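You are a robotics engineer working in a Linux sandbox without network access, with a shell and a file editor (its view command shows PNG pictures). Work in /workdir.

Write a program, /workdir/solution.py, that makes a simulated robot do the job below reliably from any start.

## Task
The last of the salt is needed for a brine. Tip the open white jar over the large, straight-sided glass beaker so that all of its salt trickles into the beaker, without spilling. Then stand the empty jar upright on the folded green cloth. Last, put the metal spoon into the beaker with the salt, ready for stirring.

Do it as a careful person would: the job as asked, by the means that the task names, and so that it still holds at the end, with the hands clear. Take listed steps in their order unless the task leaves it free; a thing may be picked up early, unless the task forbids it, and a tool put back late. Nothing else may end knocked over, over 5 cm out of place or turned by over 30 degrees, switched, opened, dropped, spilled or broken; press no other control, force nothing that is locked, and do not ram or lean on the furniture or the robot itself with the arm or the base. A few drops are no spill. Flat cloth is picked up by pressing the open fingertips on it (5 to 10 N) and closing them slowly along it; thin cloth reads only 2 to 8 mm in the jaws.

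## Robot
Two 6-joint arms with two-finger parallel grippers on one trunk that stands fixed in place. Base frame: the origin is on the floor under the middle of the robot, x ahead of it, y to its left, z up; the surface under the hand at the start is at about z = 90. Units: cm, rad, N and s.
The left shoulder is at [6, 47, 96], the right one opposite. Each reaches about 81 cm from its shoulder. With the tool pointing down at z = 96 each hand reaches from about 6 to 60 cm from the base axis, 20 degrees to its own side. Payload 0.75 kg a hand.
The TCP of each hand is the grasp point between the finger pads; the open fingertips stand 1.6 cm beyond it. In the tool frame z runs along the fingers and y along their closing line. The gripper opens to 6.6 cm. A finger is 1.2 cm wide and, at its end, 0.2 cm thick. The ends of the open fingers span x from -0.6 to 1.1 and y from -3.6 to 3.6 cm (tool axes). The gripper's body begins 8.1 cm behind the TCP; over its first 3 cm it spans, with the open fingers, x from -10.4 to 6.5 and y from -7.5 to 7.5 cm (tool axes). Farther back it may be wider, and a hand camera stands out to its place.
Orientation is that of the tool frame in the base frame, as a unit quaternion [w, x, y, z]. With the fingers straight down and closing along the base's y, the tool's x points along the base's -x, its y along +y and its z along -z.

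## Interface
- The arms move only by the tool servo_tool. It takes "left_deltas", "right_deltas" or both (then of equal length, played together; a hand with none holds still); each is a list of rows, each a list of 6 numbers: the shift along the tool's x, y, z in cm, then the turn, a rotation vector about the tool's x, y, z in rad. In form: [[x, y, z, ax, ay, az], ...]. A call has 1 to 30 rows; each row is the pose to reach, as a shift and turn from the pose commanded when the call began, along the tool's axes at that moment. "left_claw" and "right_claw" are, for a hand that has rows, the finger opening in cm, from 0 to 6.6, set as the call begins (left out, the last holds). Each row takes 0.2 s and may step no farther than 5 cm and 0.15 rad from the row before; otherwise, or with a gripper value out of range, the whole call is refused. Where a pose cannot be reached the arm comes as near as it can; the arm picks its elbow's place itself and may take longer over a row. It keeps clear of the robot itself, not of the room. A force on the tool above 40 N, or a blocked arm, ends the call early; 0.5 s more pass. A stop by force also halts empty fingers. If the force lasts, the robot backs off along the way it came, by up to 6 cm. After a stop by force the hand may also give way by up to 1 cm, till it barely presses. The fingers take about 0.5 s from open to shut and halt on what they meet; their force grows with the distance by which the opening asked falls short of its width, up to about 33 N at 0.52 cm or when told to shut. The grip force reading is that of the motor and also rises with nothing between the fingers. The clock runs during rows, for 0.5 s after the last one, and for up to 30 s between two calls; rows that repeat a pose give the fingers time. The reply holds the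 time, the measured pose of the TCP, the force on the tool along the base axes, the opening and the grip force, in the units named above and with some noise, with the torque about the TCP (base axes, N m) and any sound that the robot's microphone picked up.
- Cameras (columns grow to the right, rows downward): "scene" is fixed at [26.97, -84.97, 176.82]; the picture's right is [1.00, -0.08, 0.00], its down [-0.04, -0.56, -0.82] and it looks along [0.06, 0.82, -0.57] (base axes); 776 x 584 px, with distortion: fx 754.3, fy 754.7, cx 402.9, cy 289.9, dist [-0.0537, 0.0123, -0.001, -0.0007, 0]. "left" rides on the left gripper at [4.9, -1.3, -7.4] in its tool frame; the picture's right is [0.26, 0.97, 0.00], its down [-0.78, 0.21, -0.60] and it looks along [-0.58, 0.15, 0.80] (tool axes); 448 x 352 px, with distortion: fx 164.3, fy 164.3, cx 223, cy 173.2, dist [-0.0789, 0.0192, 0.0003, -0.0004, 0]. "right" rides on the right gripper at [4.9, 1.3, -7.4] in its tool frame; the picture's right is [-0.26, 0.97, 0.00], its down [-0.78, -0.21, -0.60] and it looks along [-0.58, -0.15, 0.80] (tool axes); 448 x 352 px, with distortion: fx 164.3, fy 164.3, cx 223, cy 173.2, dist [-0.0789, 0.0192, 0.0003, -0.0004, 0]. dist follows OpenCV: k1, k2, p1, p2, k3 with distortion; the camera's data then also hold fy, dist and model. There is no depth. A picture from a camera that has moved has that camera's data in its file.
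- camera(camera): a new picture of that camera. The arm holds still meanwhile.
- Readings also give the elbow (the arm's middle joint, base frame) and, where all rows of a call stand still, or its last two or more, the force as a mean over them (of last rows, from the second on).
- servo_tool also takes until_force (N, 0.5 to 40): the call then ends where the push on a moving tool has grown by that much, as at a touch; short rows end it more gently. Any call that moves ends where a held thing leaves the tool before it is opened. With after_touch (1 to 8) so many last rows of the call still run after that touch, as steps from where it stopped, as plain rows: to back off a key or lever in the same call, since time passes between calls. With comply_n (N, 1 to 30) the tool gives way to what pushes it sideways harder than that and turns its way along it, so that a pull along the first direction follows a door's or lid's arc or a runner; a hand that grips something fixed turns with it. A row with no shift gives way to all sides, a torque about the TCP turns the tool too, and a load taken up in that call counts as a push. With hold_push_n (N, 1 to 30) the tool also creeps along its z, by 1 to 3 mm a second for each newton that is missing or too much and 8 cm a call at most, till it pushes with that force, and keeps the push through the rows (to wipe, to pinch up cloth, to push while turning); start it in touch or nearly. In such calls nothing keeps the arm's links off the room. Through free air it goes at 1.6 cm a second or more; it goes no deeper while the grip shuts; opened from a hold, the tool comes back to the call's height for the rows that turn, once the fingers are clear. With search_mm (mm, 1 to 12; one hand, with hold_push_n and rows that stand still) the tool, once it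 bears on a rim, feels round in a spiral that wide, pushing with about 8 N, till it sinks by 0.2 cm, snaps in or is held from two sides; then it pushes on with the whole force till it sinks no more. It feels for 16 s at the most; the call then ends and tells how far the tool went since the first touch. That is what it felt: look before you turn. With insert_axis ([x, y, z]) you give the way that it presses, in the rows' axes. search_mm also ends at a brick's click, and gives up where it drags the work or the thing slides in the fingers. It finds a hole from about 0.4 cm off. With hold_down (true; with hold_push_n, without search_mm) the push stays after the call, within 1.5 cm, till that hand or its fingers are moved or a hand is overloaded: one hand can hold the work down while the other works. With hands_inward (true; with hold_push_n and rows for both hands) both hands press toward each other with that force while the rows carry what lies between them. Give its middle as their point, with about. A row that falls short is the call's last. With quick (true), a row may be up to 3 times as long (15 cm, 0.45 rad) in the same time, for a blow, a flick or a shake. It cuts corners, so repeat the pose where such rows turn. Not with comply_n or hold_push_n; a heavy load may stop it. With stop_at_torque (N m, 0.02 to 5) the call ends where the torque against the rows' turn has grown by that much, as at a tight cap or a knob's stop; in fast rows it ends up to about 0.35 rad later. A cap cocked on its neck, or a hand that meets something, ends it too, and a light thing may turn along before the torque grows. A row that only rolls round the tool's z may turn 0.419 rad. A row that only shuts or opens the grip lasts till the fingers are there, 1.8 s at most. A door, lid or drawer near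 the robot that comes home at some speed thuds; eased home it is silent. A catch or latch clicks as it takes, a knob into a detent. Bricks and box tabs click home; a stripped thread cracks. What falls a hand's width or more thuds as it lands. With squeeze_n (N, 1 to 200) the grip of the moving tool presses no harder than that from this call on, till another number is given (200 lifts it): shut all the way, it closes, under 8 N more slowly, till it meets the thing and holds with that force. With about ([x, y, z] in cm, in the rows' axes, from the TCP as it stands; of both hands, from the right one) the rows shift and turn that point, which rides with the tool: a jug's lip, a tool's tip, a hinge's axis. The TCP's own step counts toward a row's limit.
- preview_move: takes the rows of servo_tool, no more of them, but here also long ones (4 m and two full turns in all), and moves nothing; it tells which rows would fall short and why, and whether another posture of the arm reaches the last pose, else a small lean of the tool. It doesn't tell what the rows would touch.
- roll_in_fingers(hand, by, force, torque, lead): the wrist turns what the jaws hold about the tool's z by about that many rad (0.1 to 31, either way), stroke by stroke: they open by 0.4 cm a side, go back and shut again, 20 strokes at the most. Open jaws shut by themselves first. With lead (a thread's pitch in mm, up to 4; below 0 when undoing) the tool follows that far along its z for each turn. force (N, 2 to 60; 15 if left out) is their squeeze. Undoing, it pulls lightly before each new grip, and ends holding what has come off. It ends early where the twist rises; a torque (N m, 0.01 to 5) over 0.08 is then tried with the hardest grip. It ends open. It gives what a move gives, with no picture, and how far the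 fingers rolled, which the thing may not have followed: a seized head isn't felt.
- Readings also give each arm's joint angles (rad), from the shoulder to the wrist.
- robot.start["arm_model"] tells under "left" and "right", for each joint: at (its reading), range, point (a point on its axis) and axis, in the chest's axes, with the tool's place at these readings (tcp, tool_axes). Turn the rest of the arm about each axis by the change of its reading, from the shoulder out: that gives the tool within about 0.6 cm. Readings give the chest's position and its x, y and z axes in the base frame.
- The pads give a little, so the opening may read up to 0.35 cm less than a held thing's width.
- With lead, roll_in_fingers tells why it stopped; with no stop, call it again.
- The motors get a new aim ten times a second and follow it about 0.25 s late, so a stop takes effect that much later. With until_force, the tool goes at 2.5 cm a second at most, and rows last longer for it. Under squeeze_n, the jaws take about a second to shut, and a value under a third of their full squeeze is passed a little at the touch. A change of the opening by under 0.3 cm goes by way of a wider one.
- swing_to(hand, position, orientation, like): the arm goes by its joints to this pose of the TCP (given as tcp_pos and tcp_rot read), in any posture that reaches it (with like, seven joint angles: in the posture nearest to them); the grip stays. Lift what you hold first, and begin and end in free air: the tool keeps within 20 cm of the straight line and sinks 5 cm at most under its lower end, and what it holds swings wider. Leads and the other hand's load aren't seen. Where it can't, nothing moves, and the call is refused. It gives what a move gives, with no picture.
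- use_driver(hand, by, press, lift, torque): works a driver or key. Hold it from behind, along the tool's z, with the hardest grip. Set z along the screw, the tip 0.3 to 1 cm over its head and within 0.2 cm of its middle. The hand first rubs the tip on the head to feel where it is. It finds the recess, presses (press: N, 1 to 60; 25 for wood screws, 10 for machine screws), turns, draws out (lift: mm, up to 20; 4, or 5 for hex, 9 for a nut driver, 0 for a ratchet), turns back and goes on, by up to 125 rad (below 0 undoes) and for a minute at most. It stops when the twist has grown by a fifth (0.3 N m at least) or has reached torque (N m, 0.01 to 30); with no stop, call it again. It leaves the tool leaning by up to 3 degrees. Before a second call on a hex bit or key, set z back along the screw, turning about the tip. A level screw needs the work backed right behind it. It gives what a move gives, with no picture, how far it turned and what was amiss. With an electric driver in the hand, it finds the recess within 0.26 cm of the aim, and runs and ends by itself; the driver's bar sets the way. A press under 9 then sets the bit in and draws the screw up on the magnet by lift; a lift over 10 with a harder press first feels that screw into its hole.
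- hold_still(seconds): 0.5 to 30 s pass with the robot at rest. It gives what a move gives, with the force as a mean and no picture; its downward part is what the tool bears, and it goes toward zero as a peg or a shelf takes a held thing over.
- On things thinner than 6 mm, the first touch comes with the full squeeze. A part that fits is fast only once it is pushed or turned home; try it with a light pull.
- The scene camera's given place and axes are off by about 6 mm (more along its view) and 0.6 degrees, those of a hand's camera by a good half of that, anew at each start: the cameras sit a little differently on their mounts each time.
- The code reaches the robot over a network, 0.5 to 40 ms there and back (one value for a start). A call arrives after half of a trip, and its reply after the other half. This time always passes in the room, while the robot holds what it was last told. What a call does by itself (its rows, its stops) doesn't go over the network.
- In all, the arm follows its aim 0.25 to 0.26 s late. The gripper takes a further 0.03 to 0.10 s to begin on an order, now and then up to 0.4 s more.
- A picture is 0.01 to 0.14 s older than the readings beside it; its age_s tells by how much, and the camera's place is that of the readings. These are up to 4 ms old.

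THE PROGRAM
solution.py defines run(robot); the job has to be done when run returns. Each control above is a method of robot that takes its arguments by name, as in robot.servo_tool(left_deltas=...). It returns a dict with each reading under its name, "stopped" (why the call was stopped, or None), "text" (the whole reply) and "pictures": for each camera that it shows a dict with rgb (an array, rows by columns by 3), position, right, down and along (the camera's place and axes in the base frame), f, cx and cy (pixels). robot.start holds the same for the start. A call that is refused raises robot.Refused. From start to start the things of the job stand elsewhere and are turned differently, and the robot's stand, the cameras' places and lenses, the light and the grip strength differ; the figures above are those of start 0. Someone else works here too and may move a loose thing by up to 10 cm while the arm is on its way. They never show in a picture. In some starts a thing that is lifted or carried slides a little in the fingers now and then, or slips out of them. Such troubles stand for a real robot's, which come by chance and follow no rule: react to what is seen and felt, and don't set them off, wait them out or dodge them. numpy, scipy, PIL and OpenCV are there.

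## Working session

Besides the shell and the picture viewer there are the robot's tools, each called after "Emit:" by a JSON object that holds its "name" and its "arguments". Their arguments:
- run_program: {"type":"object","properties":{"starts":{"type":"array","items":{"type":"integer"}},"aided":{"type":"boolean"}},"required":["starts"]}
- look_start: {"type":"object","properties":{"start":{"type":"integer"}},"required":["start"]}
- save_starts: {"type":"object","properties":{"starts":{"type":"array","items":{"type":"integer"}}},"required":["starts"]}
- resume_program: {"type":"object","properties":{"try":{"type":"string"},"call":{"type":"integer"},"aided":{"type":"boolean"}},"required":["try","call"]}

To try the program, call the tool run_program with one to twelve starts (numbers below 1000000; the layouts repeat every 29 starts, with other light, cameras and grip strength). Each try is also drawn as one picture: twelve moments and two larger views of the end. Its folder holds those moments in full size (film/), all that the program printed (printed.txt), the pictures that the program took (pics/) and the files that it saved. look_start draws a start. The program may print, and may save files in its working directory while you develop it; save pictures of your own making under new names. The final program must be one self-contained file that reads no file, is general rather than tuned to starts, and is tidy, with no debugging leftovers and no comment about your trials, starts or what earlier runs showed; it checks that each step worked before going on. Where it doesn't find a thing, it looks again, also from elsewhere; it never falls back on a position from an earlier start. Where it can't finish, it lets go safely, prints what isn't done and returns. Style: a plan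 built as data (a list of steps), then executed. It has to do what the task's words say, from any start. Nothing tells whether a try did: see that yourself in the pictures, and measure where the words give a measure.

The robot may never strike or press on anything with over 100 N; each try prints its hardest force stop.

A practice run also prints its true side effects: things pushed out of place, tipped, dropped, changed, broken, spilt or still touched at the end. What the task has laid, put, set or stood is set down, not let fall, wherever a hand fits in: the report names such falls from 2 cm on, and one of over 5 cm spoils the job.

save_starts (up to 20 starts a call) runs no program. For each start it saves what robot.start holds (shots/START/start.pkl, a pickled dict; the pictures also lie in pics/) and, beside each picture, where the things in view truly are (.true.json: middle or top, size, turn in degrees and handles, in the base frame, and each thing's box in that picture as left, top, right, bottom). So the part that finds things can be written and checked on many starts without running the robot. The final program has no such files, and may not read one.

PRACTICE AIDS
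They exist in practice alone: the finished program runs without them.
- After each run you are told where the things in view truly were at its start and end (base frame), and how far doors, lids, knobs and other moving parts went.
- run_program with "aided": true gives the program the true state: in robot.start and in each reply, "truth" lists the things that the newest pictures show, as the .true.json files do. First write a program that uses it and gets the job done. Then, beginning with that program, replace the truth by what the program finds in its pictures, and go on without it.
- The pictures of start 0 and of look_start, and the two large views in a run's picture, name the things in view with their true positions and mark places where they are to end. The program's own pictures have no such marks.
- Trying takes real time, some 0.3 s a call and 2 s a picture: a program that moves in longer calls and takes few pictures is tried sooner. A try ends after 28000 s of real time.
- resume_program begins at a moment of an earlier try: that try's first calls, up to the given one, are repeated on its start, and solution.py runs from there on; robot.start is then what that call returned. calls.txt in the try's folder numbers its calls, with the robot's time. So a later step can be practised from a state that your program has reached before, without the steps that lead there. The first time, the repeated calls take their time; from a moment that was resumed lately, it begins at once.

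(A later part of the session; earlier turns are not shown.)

View /workdir/pics/v.png

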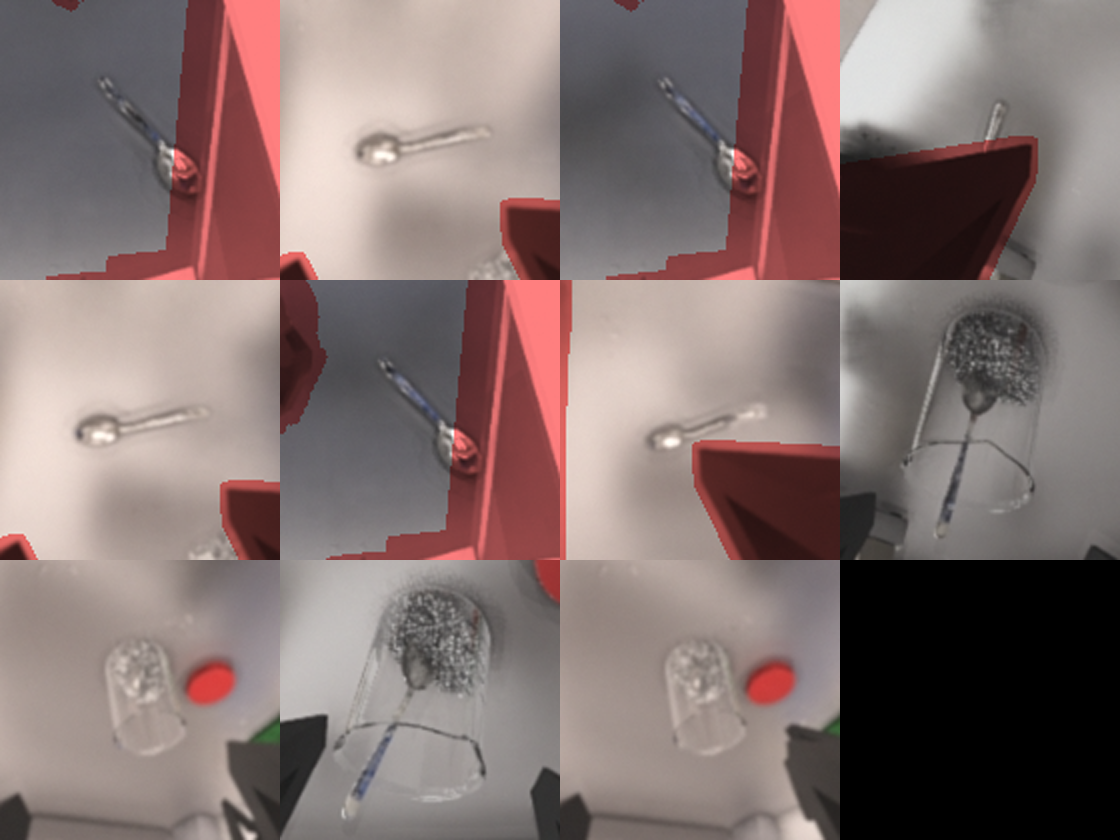

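```bash
cd /workdir && wc -l src/* && cat src/7_job.py
```

```text
  180 src/1_geometry.py
  309 src/2_motion.py
  329 src/3_vision.py
  113 src/4_calibration.py
  356 src/5_things.py
  140 src/6_plans.py
  545 src/7_job.py
 1972 total


# ---------------------------------------------------------------- the job

# Where the left hand looks first: target, yaw and pitch in degrees, distance.
SURVEY = [((42, 28, 92), -5, 70, 36), ((44, 2, 94), -35, 55, 40), ((45, -10, 96), -95, 48, 42)]
# Further ways to look at a place: change of yaw and pitch in degrees, distance.
SECOND_LOOKS = [(0, 60, 24), (45, 75, 26), (-45, 50, 22)]
SEARCH_LOOKS = [(spot, 0, 70, 30) for spot in [(40, -12), (40, 8), (54, -6), (36, -24), (56, 18), (42, 36)]]
OPENINGS = {"jar": OPEN, "spoon": SPOON_OPENING}
GRIP_WIDTHS = {"jar": (5.4, 6.45), "spoon": (0.09, 0.87)}
# The pour halts for a look between these stages: first and last of TILTS, turn per row.
POUR_STAGES = [(0, 5, 0.1), (5, 10, 0.04), (10, 15, 0.03)]
REGRIP_COST = 12
GRAINY = 2.2
PLAIN_HANDLE, FAINT_HANDLE = 0.48, 0.3


class Job:
    def __init__(self, robot):
        self.link = Link(robot)
        self.arms = self.left, self.right = Arm(self.link, "left"), Arm(self.link, "right")
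        self.bench = Bench(self.link, {arm.side: arm for arm in self.arms})
        (_, self.jar, self.beaker, self.spoon), self.cloth = self.bench.things, self.bench.cloth
        self.tipped = self.dipped = False
        self.busy, self.attempts = None, np.zeros((2, len(GRIP_COSTS)))

    def other(self, arm):
        return self.right if arm is self.left else self.left

    def nearest_free_arm(self, place):
        return min(self.arms, key=lambda arm: (len(arm.load), length(place - SHOULDER[arm.side])))

    def fixtures(self, arm, *without):
        """The obstacles for a hand that works down at the bench while the other one keeps away."""
        return self.bench.obstacles(arm, BENCH - 4, [self.other(arm), *without])

    # ---- looking

    def watch(self, arm, target, pitch, far, aside=0.0, keep_off=()):
        """Bring a hand's camera to where it sees the target; tells whether it could."""
        target = np.array(target, float)
        there = [thing for thing in self.bench.things if thing.standing and length(level(thing.origin - target)) < 2]
        poses = viewpoints(target, bearing(target - SHOULDER[arm.side]) + aside * DEG, pitch * DEG, far,
                           self.bench.obstacles(arm, 0, there, known_only=True), self.link.robot.start["pictures"]["scene"]["position"])
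        obstacles = self.bench.obstacles(arm)
        try:
            arm.begin(*poses, obstacles + list(keep_off), obstacles)
        except NoRoute:
            return False
        return True

    def look_until(self, settled, looks, wanted=(), doubt=0.8):
        """Look from here, then in each of the given ways, until a question is settled; tells whether it is."""
        def look():
            self.bench.look(wanted=wanted, doubt=doubt)
            return bool(settled())

        def move(place, aside, pitch, far):
            target = at_height(place, BENCH + 3)
            return self.watch(self.nearest_free_arm(target), target, pitch, far, aside)

        return look() or any(move(*way) and look() for way in looks)

    def find(self, thing, doubt=0.8):
        if not (thing.found or self.look_until(lambda: thing.found, search(thing), [thing], doubt)):
            raise Trouble(f"the {thing.name} is nowhere to be seen")

    def make_way(self, arm, postures, aside=0):
        """Have the other hand keep an eye on the beaker, clear of this arm's postures to come."""
        keep_off = [tube(self.beaker.origin + 25 * UP, -99, 15), *itertools.chain(*map(arm.as_obstacles, postures))]
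        any(self.watch(self.other(arm), self.beaker.origin - 4 * UP, 42, far, aside, keep_off) for far in (30, 50))

    def check_over_beaker(self, thing, planned, postures):
        """Inspect a held thing, and see, if need be from elsewhere, that the beaker stands where it is expected."""
        self.inspect(thing)
        for aside in (50, -50):
            if not self.beaker.found:
                self.make_way(thing.holder, postures, aside)
                self.inspect(thing)
        if not self.beaker.found or length(self.beaker.origin - planned) > 1.5:
            raise Trouble(f"the beaker isn't seen under the {thing.name}")

    def survey(self):
        bench, wanted = self.bench, [self.bench.balance, self.jar, self.beaker]
        views = [] if any(thing.standing for thing in wanted) else bench.views
        for target, yaw, pitch, far in SURVEY:
            if self.watch(self.left, target, pitch, far, yaw - bearing(target - SHOULDER["left"]) / DEG):
                views.append(bench.snap("left"))
        bench.look([], wanted, 1.5, views)
        for thing in wanted:
            if not thing.standing:
                self.find(thing, 1.5)
        self.watch(self.left, self.jar.origin - 2 * UP, 55, 20)
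        self.watch(self.right, self.beaker.origin - 5 * UP, 65, 28, 30)
        bench.look(["left", "right"], doubt=1.5)
        self.find(self.beaker)
        if self.cloth.origin is None:
            self.find(self.cloth)

    def knows_bench(self):
        return all(thing.standing for thing in self.bench.things[:3]) and self.cloth.origin is not None

    # ---- holding

    def grip(self, arm, thing, origin, lift):
        """Shut the jaws on a thing that is between them, lift it and see how it sits."""
        arm.set_jaws(0)
        if not GRIP_WIDTHS[thing.name][0] < arm.width < GRIP_WIDTHS[thing.name][1]:
            raise Trouble(f"the jaws shut to {arm.width} cm, which doesn't fit the {thing.name}")
        tcp, axes = arm.pose
        thing.holder, thing.mark = arm, None
        thing.in_tool = thing.as_taken = (origin - tcp) @ axes * [1, 0, 1], axes.T @ thing.frame
        arm.load = load_balls(thing.kind, *thing.in_tool)
        arm.glide(tcp + lift * UP)
        self.inspect(thing)

    def inspect(self, thing):
        """Make sure that a thing is still in the fingers, and see how it sits and where the beaker is."""
        if slipped(thing):
            raise Trouble(f"the {thing.name} has slipped out of the fingers")
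        self.bench.look(wanted=[self.beaker])

    def lose_hold(self, thing):
        tcp, axes = thing.holder.pose
        origin, frame = tcp + axes @ thing.in_tool[0], axes @ thing.in_tool[1]
        thing.height = thing.kind.height + CLOTH_HEIGHT * (length(level(origin - self.cloth.origin)) < CLOTH_HALF)
        thing.origin, thing.frame = at_height(origin, thing.height), turn(2, bearing(frame[:, 0]))
        thing.holder.load = np.zeros((0, 4))
        thing.holder, thing.seen = None, []
        self.dipped = thing is self.spoon and length(level(origin - self.beaker.origin)) < RIM_RADIUS

    def release(self, thing):
        self.lose_hold(thing)
        self.back_off()

    def back_off(self):
        """Open the hand that is at work, its fingertips off the bench, and draw it away."""
        arm, thing = self.busy
        (tcp, axes), obstacles = arm.pose, self.bench.obstacles(arm, BENCH - 4, [thing])
        if tcp[2] < BENCH + 3:
            arm.glide(tcp + (0.15 + OPENINGS[thing.name] / 2 * abs(axes[2, 1])) * UP)
        arm.set_jaws(OPENINGS[thing.name])
        self.busy = None
        with contextlib.suppress(NoRoute):
            arm.withdraw(3, 0.3, obstacles)
            arm.withdraw(4.5, 2.5, obstacles)
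        if thing is self.spoon and arm.room(arm.q, obstacles, hand_balls(OPEN)) > 2 * LEAST_ROOM:
            arm.set_jaws(OPEN)

    def free_places(self, thing, step, turns, ends):
        """Places on the bench with room for a held thing, which reaches to these ends, and what each costs."""
        choice = grid(*(np.arange(low, high, step) for low, high in WORK_AREA), np.arange(turns) * 2 * np.pi / turns)
        origins, frames = at_height(choice, BENCH), turn(2, choice[:, 2])
        taken = self.bench.footprints([*self.bench.things, *self.bench.patches])
        room = np.min([leeway(origins + end * frames[..., 0], taken) for end in ends], 0) - thing.kind.radius
        cost = 0.15 * length(level(origins - thing.origin)) + np.maximum(5 - room, 0)
        return origins[room > 2.5], frames[room > 2.5], cost[room > 2.5]

    # ---- the jar

    def neck_grips(self, arm, top):
        return from_all_sides(arm, top, partial(neck_grip, top), APPROACH + [(0, 3)])

    def set_downs(self, spot):
        return from_all_sides(self.jar.holder, spot, partial(standing, spot, self.jar.in_tool),
                              [(0, 3)] + APPROACH[::-1])

    def best_pour(self, arm, in_tool):
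        """The cost of the best way for an arm to pour, its style, the hand's heading and the joint path."""
        rim, aside = self.beaker.origin, np.arange(-90, 91, 5) * DEG
        yaws = bearing(rim - SHOULDER[arm.side]) + aside
        best = np.inf, None, None, []
        for style in grid([1, -1], np.array([30, 20, 10, 0]) * DEG, [0, 0.6, 1.2]):
            cost = 25 * (30 * DEG - style[1]) + 10 * style[2]
            if cost < best[0]:
                poses = turned_about(rim, yaws, *pouring(in_tool, *style))
                way = arm.best(*poses, cost + 2 * np.abs(aside), self.fixtures(arm, self.beaker, self.jar))
                if way.cost < best[0]:
                    best = way.cost, style, yaws[way.number], way.path
        return best

    def take_jar_to_pour(self):
        """The arm on the cloth's side pours, unless the other one can do it much better."""
        def cost(arm):
            return self.best_pour(arm, JAR_IN_TOOL)[0] + REGRIP_COST * (arm is not self.cloth_side())
        self.hold_jar(min(self.arms, key=cost))

    def take_jar_to_stand(self):
        self.hold_jar(self.cloth_side())

    def cloth_side(self):
        return self.left if self.cloth.origin[1] > -5 else self.right

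    def hold_jar(self, arm):
        """Get the jar firmly into this hand, by way of the bench if it is held otherwise or out of reach."""
        jar = self.jar
        if jar.holder:
            self.inspect(jar)
        else:
            self.find(jar)
            way = arm.best(*self.neck_grips(arm, jar.origin)[1], self.fixtures(arm, jar))
            self.pick_up_jar(arm if len(way.path) else self.other(arm))
        if jar.holder is not arm or not held_firmly(jar):
            self.put_jar_aside(arm)
            self.find(jar)
            self.pick_up_jar(arm)

    def pick_up_jar(self, arm):
        jar, top = self.jar, self.jar.origin
        yaws, poses = self.neck_grips(arm, top)
        self.make_way(arm, arm.best(*poses, self.fixtures(arm, jar)).path)
        if arm.width < OPEN - 0.1:
            arm.set_jaws(OPEN)
        yaw = yaws[arm.begin(*poses, self.bench.obstacles(arm, BENCH - 1, [jar]), self.bench.obstacles(arm))]
        top = self.jar_before_hand(arm, top, ("scene", "left", "right"))
        self.busy = arm, jar
        for stage, slack in zip(APPROACH[1:], [(0.25, 0.1, 0.5), (0.2, 0.25, 0.3)]):
            for _ in range(5):
                arm.settle(arm.glide(*neck_grip(top, yaw, *stage)), 0.13)
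                top = self.jar_before_hand(arm, top, [arm.side])
                tcp, axes = neck_grip(top, yaw, *stage)
                if np.all(np.abs((tcp - arm.pose[0]) @ axes) < slack):
                    break
            else:
                raise Trouble("the fingers don't line up with the jar's neck")
        self.grip(arm, jar, top, 3.5)

    def jar_before_hand(self, arm, expected, cameras):
        """The jar's top as the hand that is to take it sees it."""
        beaker = self.beaker.origin
        self.bench.look(cameras, [self.jar])
        tops = [seen.origin for seen in self.jar.seen if seen.view.camera == arm.side]
        if not tops or length(tops[0] - expected) > 2:
            raise Trouble("the jar is no longer where it was")
        if length(self.beaker.origin - beaker) > 2:
            raise Trouble("the beaker is no longer where it was")
        return tops[0]

    def pour(self):
        arm, jar, beaker = self.jar.holder, self.jar, self.beaker
        self.find(beaker)
        planned = beaker.origin
        _, style, yaw, path = self.best_pour(arm, jar.in_tool)
        if not len(path):
            raise Trouble("the arm has no clear way to tip the jar over the beaker")
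        if arm.room(path, self.other(arm).as_obstacles()).min() < AMPLE_ROOM:
            self.make_way(arm, path[::5])
        arm.travel(path[:1], self.bench.obstacles(arm), jar.in_tool[1][:, 2])
        self.check_over_beaker(jar, planned, path[::5])
        if not held_firmly(jar):
            raise Trouble("the jar has slid in the fingers")
        way_back = []
        try:
            for first, last, turn_pace in POUR_STAGES:
                if first:
                    self.inspect(jar)
                if length(beaker.origin - planned) > 1.5:
                    raise Trouble("the beaker is no longer under the jar")
                poses = turned_about(beaker.origin, yaw, *pouring(jar.in_tool, *style))
                path = arm.joint_path(*poses)[first:last + 1]
                arm.settle(path[0], 0.5)
                arm.follow(path[1:], 1.5, turn_pace)
                way_back = [*path[::-1], *way_back]
            self.link.call("hold_still", seconds=3)
            self.tipped = True
        finally:
            if way_back and not slipped(jar):
                arm.follow(way_back, 1.5)

    def salt_is_in_beaker(self):
        def heap_shows():
            floor = at_height(self.beaker.origin, BENCH + 1.5)
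            return self.beaker.found and any((speckle(view, floor, 2) or 0) > GRAINY for view in self.bench.views)
        return self.tipped and self.look_until(heap_shows, around(self.beaker), [self.beaker])

    def set_jar_down(self, spot, under=None):
        """Stand the held jar on a spot of the bench, or of what is to lie under it."""
        arm, jar, bench = self.jar.holder, self.jar, self.bench
        yaws, poses = self.set_downs(spot)
        path = arm.best(*poses, self.fixtures(arm)).path
        if len(path) and arm.room(path, self.other(arm).as_obstacles()).min() < AMPLE_ROOM:
            self.make_way(arm, path)
        yaw = yaws[arm.begin(*poses, bench.obstacles(arm, BENCH - 4), bench.obstacles(arm),
                             None if self.tipped else jar.in_tool[1][:, 2])]
        beaker = self.beaker.origin
        self.inspect(jar)
        if length(self.beaker.origin - beaker) > 2 or under and length(under.origin - spot) > 3.2:
            raise Trouble("the beaker or the cloth is no longer where it was")
        arm.touch_down(*standing(spot, jar.in_tool, yaw))
        self.release(jar)

    def put_jar_aside(self, taker):
        """Stand the jar on the nearest free place from which the taker can pick it up."""
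        if not self.spoon.standing:
            with contextlib.suppress(Trouble):
                self.find(self.spoon)
        arm, best = self.jar.holder, (np.inf, None)
        spots, _, costs = self.free_places(self.jar, 3, 1, [0])
        for k in np.argsort(costs):
            if costs[k] < best[0] - 6:
                taking = self.neck_grips(taker, spots[k] + JAR_HEIGHT * UP)[1]
                cost = (costs[k] + arm.best(*self.set_downs(spots[k])[1], self.fixtures(arm)).cost
                        + taker.best(*taking, self.fixtures(taker)).cost)
                best = (cost, spots[k]) if cost < best[0] else best
        if best[1] is None:
            raise Trouble("there is no free place for the jar")
        self.set_jar_down(best[1])

    def stand_jar(self):
        self.find(self.cloth)
        arm, shifts = self.jar.holder, grid([0, -1.5, 1.5], [0, -1.5, 1.5], [0])
        shift = min(shifts, key=lambda shift: 3 * length(shift) + arm.best(
            *self.set_downs(self.cloth.origin + shift)[1], self.fixtures(arm)).cost)
        self.set_jar_down(self.cloth.origin + shift, self.cloth)

    def jar_is_on_cloth(self):
        if self.jar.holder:
            return False
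        self.find(self.jar)
        self.find(self.cloth)
        return length(level(self.jar.origin - self.cloth.origin)) < CLOTH_HALF - JAR_RADIUS + 0.5

    def jar_is_empty(self):
        """Look into the standing jar from above. Where no camera gets there, its time upside down has to do."""
        if not self.jar_is_on_cloth():
            return False
        arm, jar = self.cloth_side(), self.jar
        try:
            arm.begin(*overlooks(jar.origin), self.bench.obstacles(arm), self.bench.obstacles(arm))
        except NoRoute:
            print("The jar stands too far off for a look into it.")
            return True
        self.bench.look([arm.side], [jar])
        view = self.bench.views[0]
        view.sight[:] = 300
        graininess = speckle(view, jar.seen[0].origin, 1.6) if jar.found else None
        if graininess is None:
            raise Trouble("the inside of the jar can't be seen")
        return graininess < GRAINY

    # ---- the spoon

    def dips(self, in_tool):
        """Runs of tool poses that lower a spoon, held so, into the beaker, and what each costs."""
        origins, frames, cost = spoon_dips(self.beaker.origin)
        return *tool_for(origins, frames, in_tool), cost

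    def best_dip(self, arm, in_tool):
        return arm.best(*self.dips(in_tool), self.fixtures(arm), laden_hand(SPOON, in_tool))

    def grip_costs(self):
        """For each arm, what each grip on the spoon costs, with the way into the beaker and earlier attempts."""
        dips = np.minimum([[self.best_dip(arm, spoon_grip(number)).cost for number in range(len(DIP_GRIPS))]
                           for arm in self.arms], 3 * REGRIP_COST)
        others = np.full((2, len(OTHER_GRIPS)), dips.min() + REGRIP_COST + 2)
        return GRIP_COSTS + np.c_[dips, others] + 3 * self.attempts

    def take_spoon(self):
        """Get the spoon into a hand that can put it in. If it lies badly for that, it is first laid down anew."""
        spoon = self.spoon
        if spoon.holder:
            self.inspect(spoon)
        else:
            self.pick_up_spoon()
        if not len(self.best_dip(spoon.holder, spoon.in_tool).path):
            self.lay_spoon_down()
            self.pick_up_spoon()

    def pick_up_spoon(self):
        spoon, hand = self.spoon, hand_balls(SPOON_OPENING)
        self.find(spoon)
        ways = [arm.best(*lying(spoon.origin, spoon.frame, SPOON_GRIPS), costs, self.fixtures(arm), hand)
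                for arm, costs in zip(self.arms, self.grip_costs())]
        side = np.argmin([way.cost for way in ways])
        arm, way = self.arms[side], ways[side]
        if not len(way.path):
            raise Trouble("no arm can take the spoon as it lies")
        in_tool = spoon_grip(way.number)
        self.make_way(arm, [*way.path, *self.best_dip(arm, in_tool).path[::4]])
        arm.set_jaws(SPOON_OPENING)
        arm.travel(way.path[:1], self.bench.obstacles(arm))
        planned, beaker = spoon.origin, self.beaker.origin
        self.bench.look(wanted=[spoon])
        if not spoon.found or length(spoon.origin - planned) > 1.5 or length(self.beaker.origin - beaker) > 1.5:
            raise Trouble("the spoon or the beaker is no longer where it was")
        self.busy = arm, spoon
        tcp, axes = tool_for(spoon.origin, spoon.frame, in_tool)
        arm.touch_down(tcp, axes, 0.33)
        touching = at_height(tcp, arm.pose[0][2] - 0.1)
        arm.glide(touching, axes, 0.5, press=True)
        self.bench.look(["scene", arm.side], [spoon])
        if length(tool_for(spoon.origin, spoon.frame, in_tool)[0] - tcp) > 1.2:
            raise Trouble("the spoon is no longer between the fingers")
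        self.attempts[side] += (GRIP_CHOICES == GRIP_CHOICES[way.number]).mean(1) ** 2
        arm.set_jaws(1.6)
        arm.glide(touching - abs(axes[2, 1]) * UP, axes, 0.5, press=True)
        self.grip(arm, spoon, spoon.origin, 4)

    def lay_spoon_down(self):
        """Lay the held spoon on a free place, turned so that it can be taken well."""
        arm, spoon, hand = self.spoon.holder, self.spoon, hand_balls(SPOON_OPENING)
        origins, frames, cost = self.free_places(spoon, 5, 12, [-SPOON_HALF, 0, SPOON_HALF])
        retaking = np.full(len(cost), 5.0 * REGRIP_COST)
        for taker, prices in zip(self.arms, self.grip_costs()):
            for number in np.argsort(prices[:len(DIP_GRIPS)])[:4]:
                poses = lying(origins, frames, spoon_grip(number))
                for way in taker.rate(*poses, np.full(len(cost), prices[number]), self.fixtures(taker), hand):
                    retaking[way.number] = min(retaking[way.number], way.cost)
        poses = *lying(origins, frames, spoon.as_taken), cost + retaking
        self.make_way(arm, arm.best(*poses, self.fixtures(arm), hand).path)
        number = arm.begin(*poses, self.bench.obstacles(arm, BENCH - 4), self.bench.obstacles(arm), balls=hand)
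        self.inspect(spoon)
        arm.touch_down(*tool_for(origins[number], frames[number], spoon.as_taken))
        self.release(spoon)

    def dip_spoon(self):
        arm, spoon, beaker, bench = self.spoon.holder, self.spoon, self.beaker, self.bench
        self.find(beaker)
        number = arm.begin(*self.dips(spoon.in_tool), bench.obstacles(arm, BENCH - 4), bench.obstacles(arm),
                           balls=laden_hand(SPOON, spoon.in_tool))
        self.check_over_beaker(spoon, beaker.origin, [arm.q])
        tcp, axes, _ = self.dips(spoon.in_tool)
        path = arm.joint_path(tcp[number], axes[number])
        if (length(tcp[number, 0] - arm.pose[0]) > 2.5 or np.abs(path[0] - arm.q).max() > 0.4
                or arm.room(path, bench.obstacles(arm, BENCH - 4), laden_hand(SPOON, spoon.in_tool)).min() < LEAST_ROOM / 2):
            raise Trouble("the spoon has shifted in the fingers")
        arm.follow(path[0])
        arm.settle(path[0], 0.25)
        arm.follow(path[1:], 0.9)
        self.inspect(spoon)
        bowl = spoon.origin + spoon.frame @ SPOON_BOWL[-1] - beaker.origin
        if length(level(bowl)) > RIM_RADIUS + 0.5 or bowl[2] > -BEAKER_HEIGHT / 2:
            arm.follow(path[::-1], 0.9)
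            raise Trouble("the spoon's bowl has not gone into the beaker")
        self.release(spoon)
        self.watch(arm, beaker.origin - 3 * UP, 50, 24, (bearing(axes[number, 0, :, 2]) - arm.q[0]) / DEG)

    def spoon_is_in_beaker(self):
        """Steel can mirror itself out of sight, so a faint handle counts if the spoon is nowhere on the bench."""
        def handle_shows():
            plainness.append(leaning_handle(self.bench.views, self.beaker.origin))
            return plainness[-1] > PLAIN_HANDLE

        plainness = []
        if not self.dipped or self.spoon.holder:
            return False
        if self.look_until(handle_shows, around(self.beaker), [self.beaker]):
            return True
        self.look_until(lambda: handle_shows() or self.spoon.found, search(self.spoon), [self.spoon])
        return max(plainness) > (PLAIN_HANDLE if self.spoon.found else FAINT_HANDLE)

    # ---- ending

    def clear_hands(self):
        for arm in self.arms:
            self.watch(arm, self.beaker.origin, 55, 36, keep_off=[tube(self.jar.origin + 12 * UP, -99, 14)])

    def hands_are_clear(self):
        things = [tube(thing.origin + 4 * UP, -99, 6) for thing in (self.jar, self.beaker) if thing.origin is not None]
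        return len(things) < 2 or all(arm.room(arm.q, things) > 6 for arm in self.arms)

    def recover(self):
        """Get into a state from which a step can begin anew."""
        self.cloth.forget()
        for thing in self.bench.things:
            thing.seen = []
            if thing.holder and slipped(thing):
                self.lose_hold(thing)
        if self.busy and not len(self.busy[0].load):
            with contextlib.suppress(Trouble):
                self.back_off()
            self.busy = None

    def carry_out(self, step):
        """Run a step's actions until its check holds; tells whether it does in the end."""
        for tries_left in range(step.tries, -1, -1):
            try:
                if step.check(self):
                    return True
                for action in step.actions if tries_left else ():
                    action(self)
            except Trouble as trouble:
                print(f"To {step.goal}: {trouble}.")
                self.recover()
        return False

    def let_go(self):
        self.bench.searched_out = True
        if self.jar.holder:
            self.put_jar_aside(self.jar.holder)
        if self.spoon.holder:
            self.lay_spoon_down()

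    def hands_are_empty(self):
        return not (self.jar.holder or self.spoon.holder)


def around(thing):
    return ((thing.origin, *look) for look in SECOND_LOOKS)


def search(thing):
    """Looks about a thing's last place, then all over the bench and about each place where it seems to be."""
    if thing.origin is not None:
        yield from around(thing)
    for look in SEARCH_LOOKS:
        thing.forget()
        yield look
        if thing.seen:
            yield from around(thing)


def slipped(thing):
    return thing.holder.width < GRIP_WIDTHS[thing.name][0]


def held_firmly(jar):
    """Whether the fingertips still reach the middle of the neck, under the rim, with the jar not swung far."""
    top, frame = jar.in_tool[0], facing_frame(jar.in_tool[1][:, 2])
    depth, _, height = (FINGERTIP - top) @ frame
    return depth > 0.05 and height < -0.1 and abs(frame[2, 2] + np.sin(GRIP_PITCH)) < 0.3


Step = namedtuple("Step", "goal actions check tries")
PLAN = [
    Step("find the things on the bench", [Job.survey], Job.knows_bench, 2),
    Step("pour the salt into the beaker", [Job.take_jar_to_pour, Job.pour], Job.salt_is_in_beaker, 8),
    Step("stand the jar on the cloth", [Job.take_jar_to_stand, Job.stand_jar], Job.jar_is_on_cloth, 6),
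    Step("leave no salt in the jar", [Job.take_jar_to_pour, Job.pour, Job.take_jar_to_stand, Job.stand_jar],
         Job.jar_is_empty, 3),
    Step("put the spoon into the beaker", [Job.take_spoon, Job.dip_spoon], Job.spoon_is_in_beaker, 8),
    Step("take the hands away", [Job.clear_hands], Job.hands_are_clear, 2),
]
GIVE_UP = [Step("set down what is held", [Job.let_go], Job.hands_are_empty, 3), PLAN[-1]]


def run(robot):
    job = Job(robot)
    for number, step in enumerate(PLAN):
        if not job.carry_out(step):
            undone = PLAN[number:-1] + [last for last in GIVE_UP if not job.carry_out(last)]
            print("Not done: " + "; ".join(left.goal for left in undone or [step]) + ".")
            return
    print("Done: the salt and the spoon are in the beaker, and the jar stands on the cloth.")
```

```bash
cd /workdir && cat src/5_things.py
```

```text
# ---------------------------------------------------------------- finding things

JAR_SKIN = [(3.1, 0), (3.2, 0.8), (3.35, 1.5), (3.55, 2.3), (4, 3.1), (4, 4.3), (4, 5.6), (4, 7), (3.9, 8.3)]

# vagueness: error of the outline; good: quality that proves a fit; faint: quality that bears out a known place;
# step: of the search; detail: pixels needed per cm.
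Kind = namedtuple("Kind", "name shape height radius vagueness good faint step detail turns area")
BALANCE = Kind("balance", balance_outline, BENCH, 10, 0.4, 0.45, 0.45, 1.0, 1.5, 1, ((32, 68), (-58, -12)))
JAR = Kind("jar", jar_outline, BENCH + JAR_HEIGHT, JAR_RADIUS, 0.08, 0.55, 0.55, 0.6, 2.5, 1, WORK_AREA)
BEAKER = Kind("beaker", beaker_outline, BENCH + BEAKER_HEIGHT, BEAKER_RADIUS, 0.15, 0.45, 0.42, 0.6, 2.5, 1, WORK_AREA)
SPOON = Kind("spoon", spoon_outline, BENCH, 0.5, 0.25, 0.43, 0.4, 0.75, 3.3, 48, WORK_AREA)
# Rounds of the search for how a held thing sits: slide, swing, price of a change, say of the other cameras.
SEATING = {"jar": [(1.5, 0.45, 0.02, 0.5), (0.4, 0.08, 0.02, 0), (0.12, 0.03, 0.02, 0)],
           "spoon": [(1.5, 0.45, 0.07, 1), (0.4, 0.08, 0.07, 1)]}


def drum(top, frame, circles, count=16):
    """Points on circles (radius, depth under the top) round the z axis of a frame."""
    around = heading(np.arange(count) * 2 * np.pi / count)
    return top + np.vstack([radius * around - depth * UP for radius, depth in circles]) @ frame.T


def weight(fits):
    """How much several views together speak for a thing being where they were fitted."""
    return sum(max(seen.quality - 0.27, -0.1) * seen.share for seen in fits)


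def fused(fits, height):
    """The place at a known height on which several fits agree best."""
    weights = [np.linalg.inv(3 * seen.covariance + 0.03 * np.eye(3)) for seen in fits] + [np.diag(1e4 * UP)]
    places = [seen.origin for seen in fits] + [height * UP]
    return np.linalg.solve(sum(weights), sum(w @ place for w, place in zip(weights, places)))


def gleams(spoon):
    """Whether a fitted spoon's bowl has the strong light and shade of polished steel."""
    bowl = drum(SPOON_BOWL[3] * [1, 0, 1], np.diag([1.5, 1, 1]), grid([0.3, 0.6, 0.9, 1.2], [0]), 12)
    points, view = spoon.origin + bowl @ spoon.frame.T, spoon.view
    shown = view.sees(points)
    return shown.mean() > 0.6 and np.std(sample(view.grey, view.project(points[shown]))) > 0.13


class Thing:
    """Something that is known by its outline: where it is, who holds it, how it was last seen."""

    def __init__(self, kind):
        self.kind, self.name, self.height = kind, kind.name, kind.height
        self.origin, self.frame, self.mark = None, np.eye(3), None
        self.holder = self.in_tool = self.as_taken = None
        self.seen, self.seen_from = [], []

    @property
    def standing(self):
        return self.mark is not None

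    @property
    def found(self):
        """Whether the last look showed it. Glass and steel must have shown at this place from two sides."""
        if not self.seen or self.kind in (BALANCE, JAR):
            return bool(self.seen)
        return np.inner(self.seen_from, self.seen_from).min() < np.cos(25 * DEG)

    def forget(self):
        self.mark, self.height, self.seen = None, self.kind.height, []

    def fits(self, views, origin, frame, doubt):
        spread = np.array([1, 1, 1, 0.008, 0.008, 0.1 if self.kind.turns > 1 else 0.005])
        fits = [fit_near(view, self.kind.shape, origin, frame, doubt, spread) for view in views
                if length(origin - view.position) < view.focal / self.kind.detail
                and view.trace(self.kind.shape(origin, frame, view.position))[3].mean() > 0.25]
        return [seen for seen in fits if seen.share > 0.3]

    def proven_by(self, fits, need=None):
        need = need or self.kind.good
        return any(seen.quality > need + max(0.8 - seen.share, 0) / 2 and seen.share > 0.5 for seen in fits)

    def newly_proven_by(self, fits):
        """A new place needs more: a slanting view of the beaker; a near one of the spoon, in which it gleams."""
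        telling = fits
        if self.kind is BEAKER:
            telling = [seen for seen in fits if 0.2 < unit(seen.view.position - seen.origin)[2] < 0.88]
        if self.kind is SPOON:
            telling = [seen for seen in fits if length(seen.origin - seen.view.position) < 38] * any(map(gleams, fits))
        return self.proven_by(telling) and weight(fits) > 0.28

    def likely_places(self, views, area, doubt, others):
        """The few poses in an area at which the views together show most of the outline."""
        step, frames = self.kind.step, turn(2, np.arange(self.kind.turns) * 2 * np.pi / self.kind.turns)
        xs, ys = (np.arange(low, high, step) for low, high in area)
        origins = at_height(grid(xs, ys), self.height)
        free = leeway(at_height(origins, BENCH), others) > self.kind.radius - 0.7
        total = np.zeros((len(frames), len(origins)))
        for view in views:
            score = np.zeros_like(total)
            in_sight = maximum_filter(view.sees(origins).reshape(len(xs), -1), int(8 / step)).ravel()
            tried = np.flatnonzero(in_sight & free & (length(origins - view.position) < view.focal / self.kind.detail))
            parts = (len(tried) + 1999) // 2000
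            for k, some in itertools.product(range(len(frames)), (tried[part::parts] for part in range(parts))):
                points, tangents, kinds, shown = self.kind.shape(origins[some], frames[k], view.position)
                sparse = Outline(points[..., ::2, :], tangents[..., ::2, :], kinds[::2], shown[..., ::2])
                support, share = likeness(view, sparse, step / 3)
                score[k, some] = support - 0.15 * share
            wide = 1 + 2 * int(0.6 * doubt / step)
            total += 0.2 * score + maximum_filter(score.reshape(-1, len(xs), len(ys)), (1, wide, wide)).reshape(total.shape)
        places = []
        while len(places) < 4 and total.max() > 0.05:
            k, i = np.unravel_index(total.argmax(), total.shape)
            places.append((origins[i], frames[k]))
            total[np.ix_(frames[:, :, 0] @ frames[k, :, 0] > 0.9, length(origins - origins[i]) < 2.5)] = 0
        return places

    def rivals(self, views, area, doubt, others):
        """Fits at the likeliest free places of an area."""
        found = [self.fits(views, *place, doubt) for place in self.likely_places(views, area, doubt, others)]
        return [fits for fits in found
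                if fits and leeway(at_height(fused(fits, self.height), BENCH), others) > self.kind.radius - 1.2]

    def locate(self, views, doubt, wanted, others):
        """Fits of the thing: at its old place, unless something nearby looks more like it, or where it is now."""
        fits = self.fits(views, self.origin, self.frame, doubt) if self.standing else []
        plain = any(seen.quality > self.kind.good + 0.17 and seen.share > 0.7 for seen in fits)
        areas, need = [], self.kind.good
        if self.origin is not None and not plain and (wanted or any(seen.share > 0.5 for seen in fits)):
            areas.append(self.origin[:2, None] + [-13, 13])
            need = self.kind.faint
        for area in areas + [self.kind.area] * (wanted and not self.standing):
            better = [rival for rival in self.rivals(views, area, doubt, others) if weight(rival) > weight(fits) + 0.06]
            proven = list(filter(self.newly_proven_by, better))
            if proven:
                fits, need = max(proven, key=weight), self.kind.good
                break
            if fits and any(length(fused(rival, self.height) - self.origin) > 1.5 for rival in better):
                fits = []
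        return [seen for seen in fits if seen.quality > need - 0.03] if self.proven_by(fits, need) else []


class Patch:
    """Something flat that is known by its colour."""

    def __init__(self, name, channel, radius, height):
        self.name, self.channel, self.radius, self.height = name, channel, radius, height
        self.origin, self.seen = None, False

    @property
    def found(self):
        return self.seen

    def forget(self):
        self.seen = False

    def locate(self, views):
        xs, ys = (np.arange(low - 8, high + 8, 0.5) for low, high in WORK_AREA)
        points = at_height(grid(xs, ys), BENCH + 0.4 * self.height)
        say = np.array([view.sees(points) * np.maximum(unit(view.position - points)[:, 2] - 0.25, 0) ** 2
                        for view in views])
        tinted = np.array([sample(view.tint(self.channel), view.project(points)) > 0.2 for view in views])
        votes = (say * (2.0 * tinted - 1)).sum(0) / (say.sum(0) + 1e-6)
        disc = cv2.getStructuringElement(cv2.MORPH_ELLIPSE, (int(4 * self.radius) + 1,) * 2)
        cover = cv2.filter2D(votes.reshape(len(xs), -1), -1, disc / disc.sum(), borderType=cv2.BORDER_CONSTANT).ravel()
        self.seen = cover.max() > 0.4
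        if self.seen:
            self.origin = at_height(points[cover > cover.max() - 0.05].mean(0), BENCH + self.height)


def leeway(points, obstacles):
    return np.min([np.full(points.shape[:-1], 99.0)] + [distance(points) for distance in obstacles], 0)


def speckle(view, middle, radius):
    """How grainy a level disc looks, as salt does, in units of the picture's own noise; None if it is hidden."""
    points = drum(middle, np.eye(3), grid(np.linspace(0.3, 1, 6) * radius, [0]), 24)
    shown = view.sees(points)
    if shown.mean() < 0.6 or length(middle - view.position) > view.focal / 3.8:
        return None
    detail = np.abs(view.grey - blurred(view.grey, 1.5))
    return np.median(sample(detail, view.project(points[shown]))) / (np.median(detail) + 0.004)


def leaning_handle(views, rim):
    """How plainly the views together show a spoon's handle that rises from the salt and leans on the rim (up to 1)."""
    side, across_floor, foot, flip = grid(np.arange(0, 360, 4) * DEG, np.arange(-60, 61, 10) * DEG,
                                          [1.6, 2.4, 3.1], [0, np.pi]).T
    tips = rim + (0.6 - BEAKER_HEIGHT) * UP - foot[:, None] * heading(side + across_floor)
    down = unit(tips - rim - (BEAKER_RADIUS - 0.2) * heading(side))
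    frames = turn(2, bearing(down)) @ turn(1, -np.arcsin(down[:, 2])) @ turn(0, flip) @ turn(1, 0.06)
    bars = tips[:, None] + (handle_line(np.linspace(-6.7, 2, 14)) - SPOON_BOWL[-1]) @ transposed(frames)
    support, share = 0, 0.7
    for view in views:
        pixels = view.project(bars)
        per_cm = view.focal / length(view.position - rim) * across(pixels[:, -1:] - pixels[:, :1])
        off_salt = length(np.cross(unit(bars - view.position), at_height(rim, BENCH + 1.6) - view.position))
        shown = view.sees(bars) & (off_salt > BEAKER_RADIUS)
        left, middle, right = (np.array([sample(view.grey, pixels + (off + error) * per_cm) for error in (-0.2, 0, 0.2)])
                               for off in (-0.65, 0, 0.65))
        ridge = np.abs(middle - (left + right) / 2) - np.abs(left - right) / 2
        support, share = support + (np.clip(ridge / 0.1, 0, 1) * shown).mean(-1).max(0), share + shown.mean(-1)
    return np.max(support / share)


def handle_line(along):
    return np.c_[along, 0 * along, np.interp(along, *SPOON_HANDLE.T[::2])]


class Bench:
    """What the robot knows of the bench. Every look brings all of it up to date."""

    def __init__(self, link, arms):
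        self.link, self.arms, self.searched_out = link, arms, False
        self.things = self.balance, self.jar, self.beaker, self.spoon = list(map(Thing, (BALANCE, JAR, BEAKER, SPOON)))
        self.patches = self.cloth, self.lid = Patch("cloth", 1, 9, CLOTH_HEIGHT), Patch("lid", 0, 3, LID_HEIGHT)
        views = {camera: View(camera, picture) for camera, picture in link.reply["pictures"].items()}
        self.calibration = Calibration(arms, views)
        self.views = [self.take_in(view) for view in views.values()]

    def snap(self, camera):
        return self.take_in(View(camera, self.link.picture(camera)))

    def take_in(self, view):
        self.calibration.register(view)
        for side, arm in self.arms.items():
            if side == view.camera:
                tcp, axes = arm.pose
                for part, sign in itertools.product((BLADE_TIP + BLADE_ROOT, KNUCKLE), (1, -1)):
                    view.hide_behind(tcp + finger(part, arm.width, sign) @ axes.T, 0)
            else:
                view.hide_behind_balls(*body_balls(side, arm.q, hand_balls(arm.width)))
        if not any(thing.holder and thing.holder.side == view.camera for thing in self.things):
            self.calibration.add_lines(view)
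        return view

    def look(self, cameras=("scene", "left", "right"), wanted=(), doubt=0.8, earlier=()):
        """Take pictures and place the things in them; doubt is how far off the calibration may still be."""
        views = self.views = list(earlier) + [self.snap(camera) for camera in cameras]
        self.calibration.adjust(views, rough=doubt > 1)
        for thing in self.things:
            thing.seen = []
            if thing.holder:
                self.place_held(thing)
            elif thing in wanted or thing.standing and (thing is not self.balance or doubt > 1):
                self.place_standing(thing, doubt, thing in wanted)
            self.hide_behind(thing)
            if thing is self.jar:
                self.place_patches()
        self.calibration.adjust(views, rough=doubt > 1)
        for thing in self.things:
            if thing.standing:
                thing.origin = at_height(self.calibration.values[thing.mark:], thing.height)

    def place_standing(self, thing, doubt, wanted):
        others = self.footprints(self.things[:self.things.index(thing)] + [self.cloth] * (thing is self.spoon))
        thing.seen = thing.locate(self.views, doubt, wanted, others)
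        if thing.seen:
            origin = fused(thing.seen, thing.height)
            if not thing.standing or length(origin - thing.origin) > 1.5 * doubt:
                thing.origin, thing.mark, thing.seen_from = origin, self.calibration.new_mark(origin), []
            if thing.kind.turns > 1:
                thing.frame = turn(2, bearing(sum(seen.frame[:, 0] * weight([seen]) for seen in thing.seen)))
            for seen in thing.seen:
                self.calibration.add_sighting(thing.mark, thing.height, thing.kind.vagueness, seen)
                thing.seen_from.append(unit(seen.view.position - origin))

    def place_patches(self):
        for patch in self.patches:
            patch.locate(self.views)
        for view in self.views:
            view.hide_colours()

    def place_held(self, thing):
        """See how a held thing sits now: it may have slid, swung about the fingertips or rolled between them."""
        arm = thing.holder
        if any(view.camera == arm.side for view in self.views):
            rolled = arm.width < FLAT_HANDLE and abs(thing.in_tool[1][1, 1]) > 0.7
            guesses = rolled_flat(*thing.in_tool) if rolled else [thing.in_tool]
            thing.in_tool = max((self.seat(thing, guess) for guess in guesses), key=lambda seat: seat[0])[1]
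        tcp, axes = arm.pose
        thing.origin, thing.frame = tcp + axes @ thing.in_tool[0], axes @ thing.in_tool[1]
        arm.load = load_balls(thing.kind, *thing.in_tool)

    def seat(self, thing, guess):
        """How well the views bear out a held thing's best pose near a guess, and that pose in the tool."""
        (tcp, axes), (origin, frame) = thing.holder.pose, guess
        slides = np.eye(3)[::2] if thing is self.jar else 2 * frame.T[:1]
        for shift, swing, price, others_say in SEATING[thing.name]:
            moves = grid(*[np.linspace(-shift, shift, 9)] * len(slides), np.linspace(-swing, swing, 15))
            swings = turn(1, moves[:, -1])
            origins, frames = FINGERTIP + moves[:, :-1] @ slides + swings @ (origin - FINGERTIP), swings @ frame
            score, proven = -price * np.hypot(length(moves), 4 * moves[:, -1]), np.zeros(len(moves), bool)
            for view in self.views:
                own = view.camera == thing.holder.side
                if own or others_say:
                    outline = thing.kind.shape(tcp + origins @ axes.T, axes @ frames, view.position)
                    edges = outline._replace(shown=outline.shown & (outline.kinds != BLANK))
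                    support, share = likeness(view, edges, shift / 10 if own else 0.3)
                    score += (support - 0.15 * share) * (1 if own else others_say)
                    proven |= support > (thing.kind.good - 0.1) * np.maximum(share, 0.35)
            best = score.argmax()
            origin, frame = origins[best], frames[best]
        return score[best], (origin, frame) if proven[best] else guess

    def hide_behind(self, thing):
        for view in self.views:
            if thing is self.balance and thing.standing:
                for low, high in BALANCE_BOXES[:-1]:
                    view.hide_behind(thing.origin + grid(*zip(low, high)))
            if thing is self.jar and (thing.standing or thing.holder):
                view.hide_behind(drum(thing.origin, thing.frame, JAR_SKIN[::4], 10))

    def footprints(self, things):
        """What those of the things that are on the bench take up of it. The bench ends in front of the balance."""
        found = []
        for thing in things:
            if thing in self.patches:
                found += [tube(thing.origin, -99, 1.25 * thing.radius)] if thing.origin is not None else []
            elif thing.standing and thing is self.balance:
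                low, high = thing.origin + BALANCE_BOXES.min((0, 1)), thing.origin + BALANCE_BOXES.max((0, 1))
                found += [box(level(low), high), box((0, -99, 0), (low[0] - 1, 99, 200))]
            elif thing.standing and thing is self.spoon:
                found.append(rod(*(thing.origin + end * thing.frame[:, 0] for end in (-6, 6)), 1.5))
            elif thing.standing:
                found.append(tube(thing.origin, -99, thing.kind.radius))
        return found

    def obstacles(self, arm, floor=BENCH + CLOTH_HEIGHT, without=(), known_only=False):
        """All that an arm has to keep off, with wherever things not yet found may be. The floor covers flat ones."""
        found = [ground(floor), box((-60, 60, 102), (150, 90, 250)), box((62, -90, 138), (150, 90, 250))]
        known_only |= self.searched_out
        for other in self.arms.values():
            if other is not arm and other not in without:
                found += other.as_obstacles()
        if self.balance.standing:
            found += [box(*(self.balance.origin + corners)) for corners in BALANCE_BOXES]
        elif not known_only:
            found.append(box((30, -90, 0), (150, -10, 130)))
        for thing, inner, outer in ((self.jar, -9, JAR_RADIUS), (self.beaker, BEAKER_RADIUS - 0.2, RIM_RADIUS + 0.3)):
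            if thing.standing and thing not in without:
                found.append(tube(thing.origin, inner, outer))
            elif not (thing.standing or thing.holder or known_only):
                found.append(box((24, -90, 0), (150, 90, thing.height)))
        return found


def rolled_flat(origin, frame):
    """The two poses in the tool of a spoon whose handle has rolled from its edges onto its flat."""
    ends = origin + handle_line((FINGERTIP - origin) @ frame[:, 0] + np.array([-0.5, 0.5])) @ frame.T
    rolls = rotation(np.outer([np.pi / 2, -np.pi / 2], unit(ends[1] - ends[0])))
    return [(ends[0] + roll @ (origin - ends[0]), roll @ frame) for roll in rolls]


def load_balls(kind, origin, frame):
    """Balls that stand for a held jar or spoon."""
    if kind is JAR:
        return as_balls(drum(origin, frame, JAR_SKIN))
    edge = np.vstack([SPOON_HANDLE, SPOON_BOWL])
    return as_balls(origin + np.vstack([edge, edge * [1, -1, 1], [(4.8, 0, 0)]]) @ frame.T)
```

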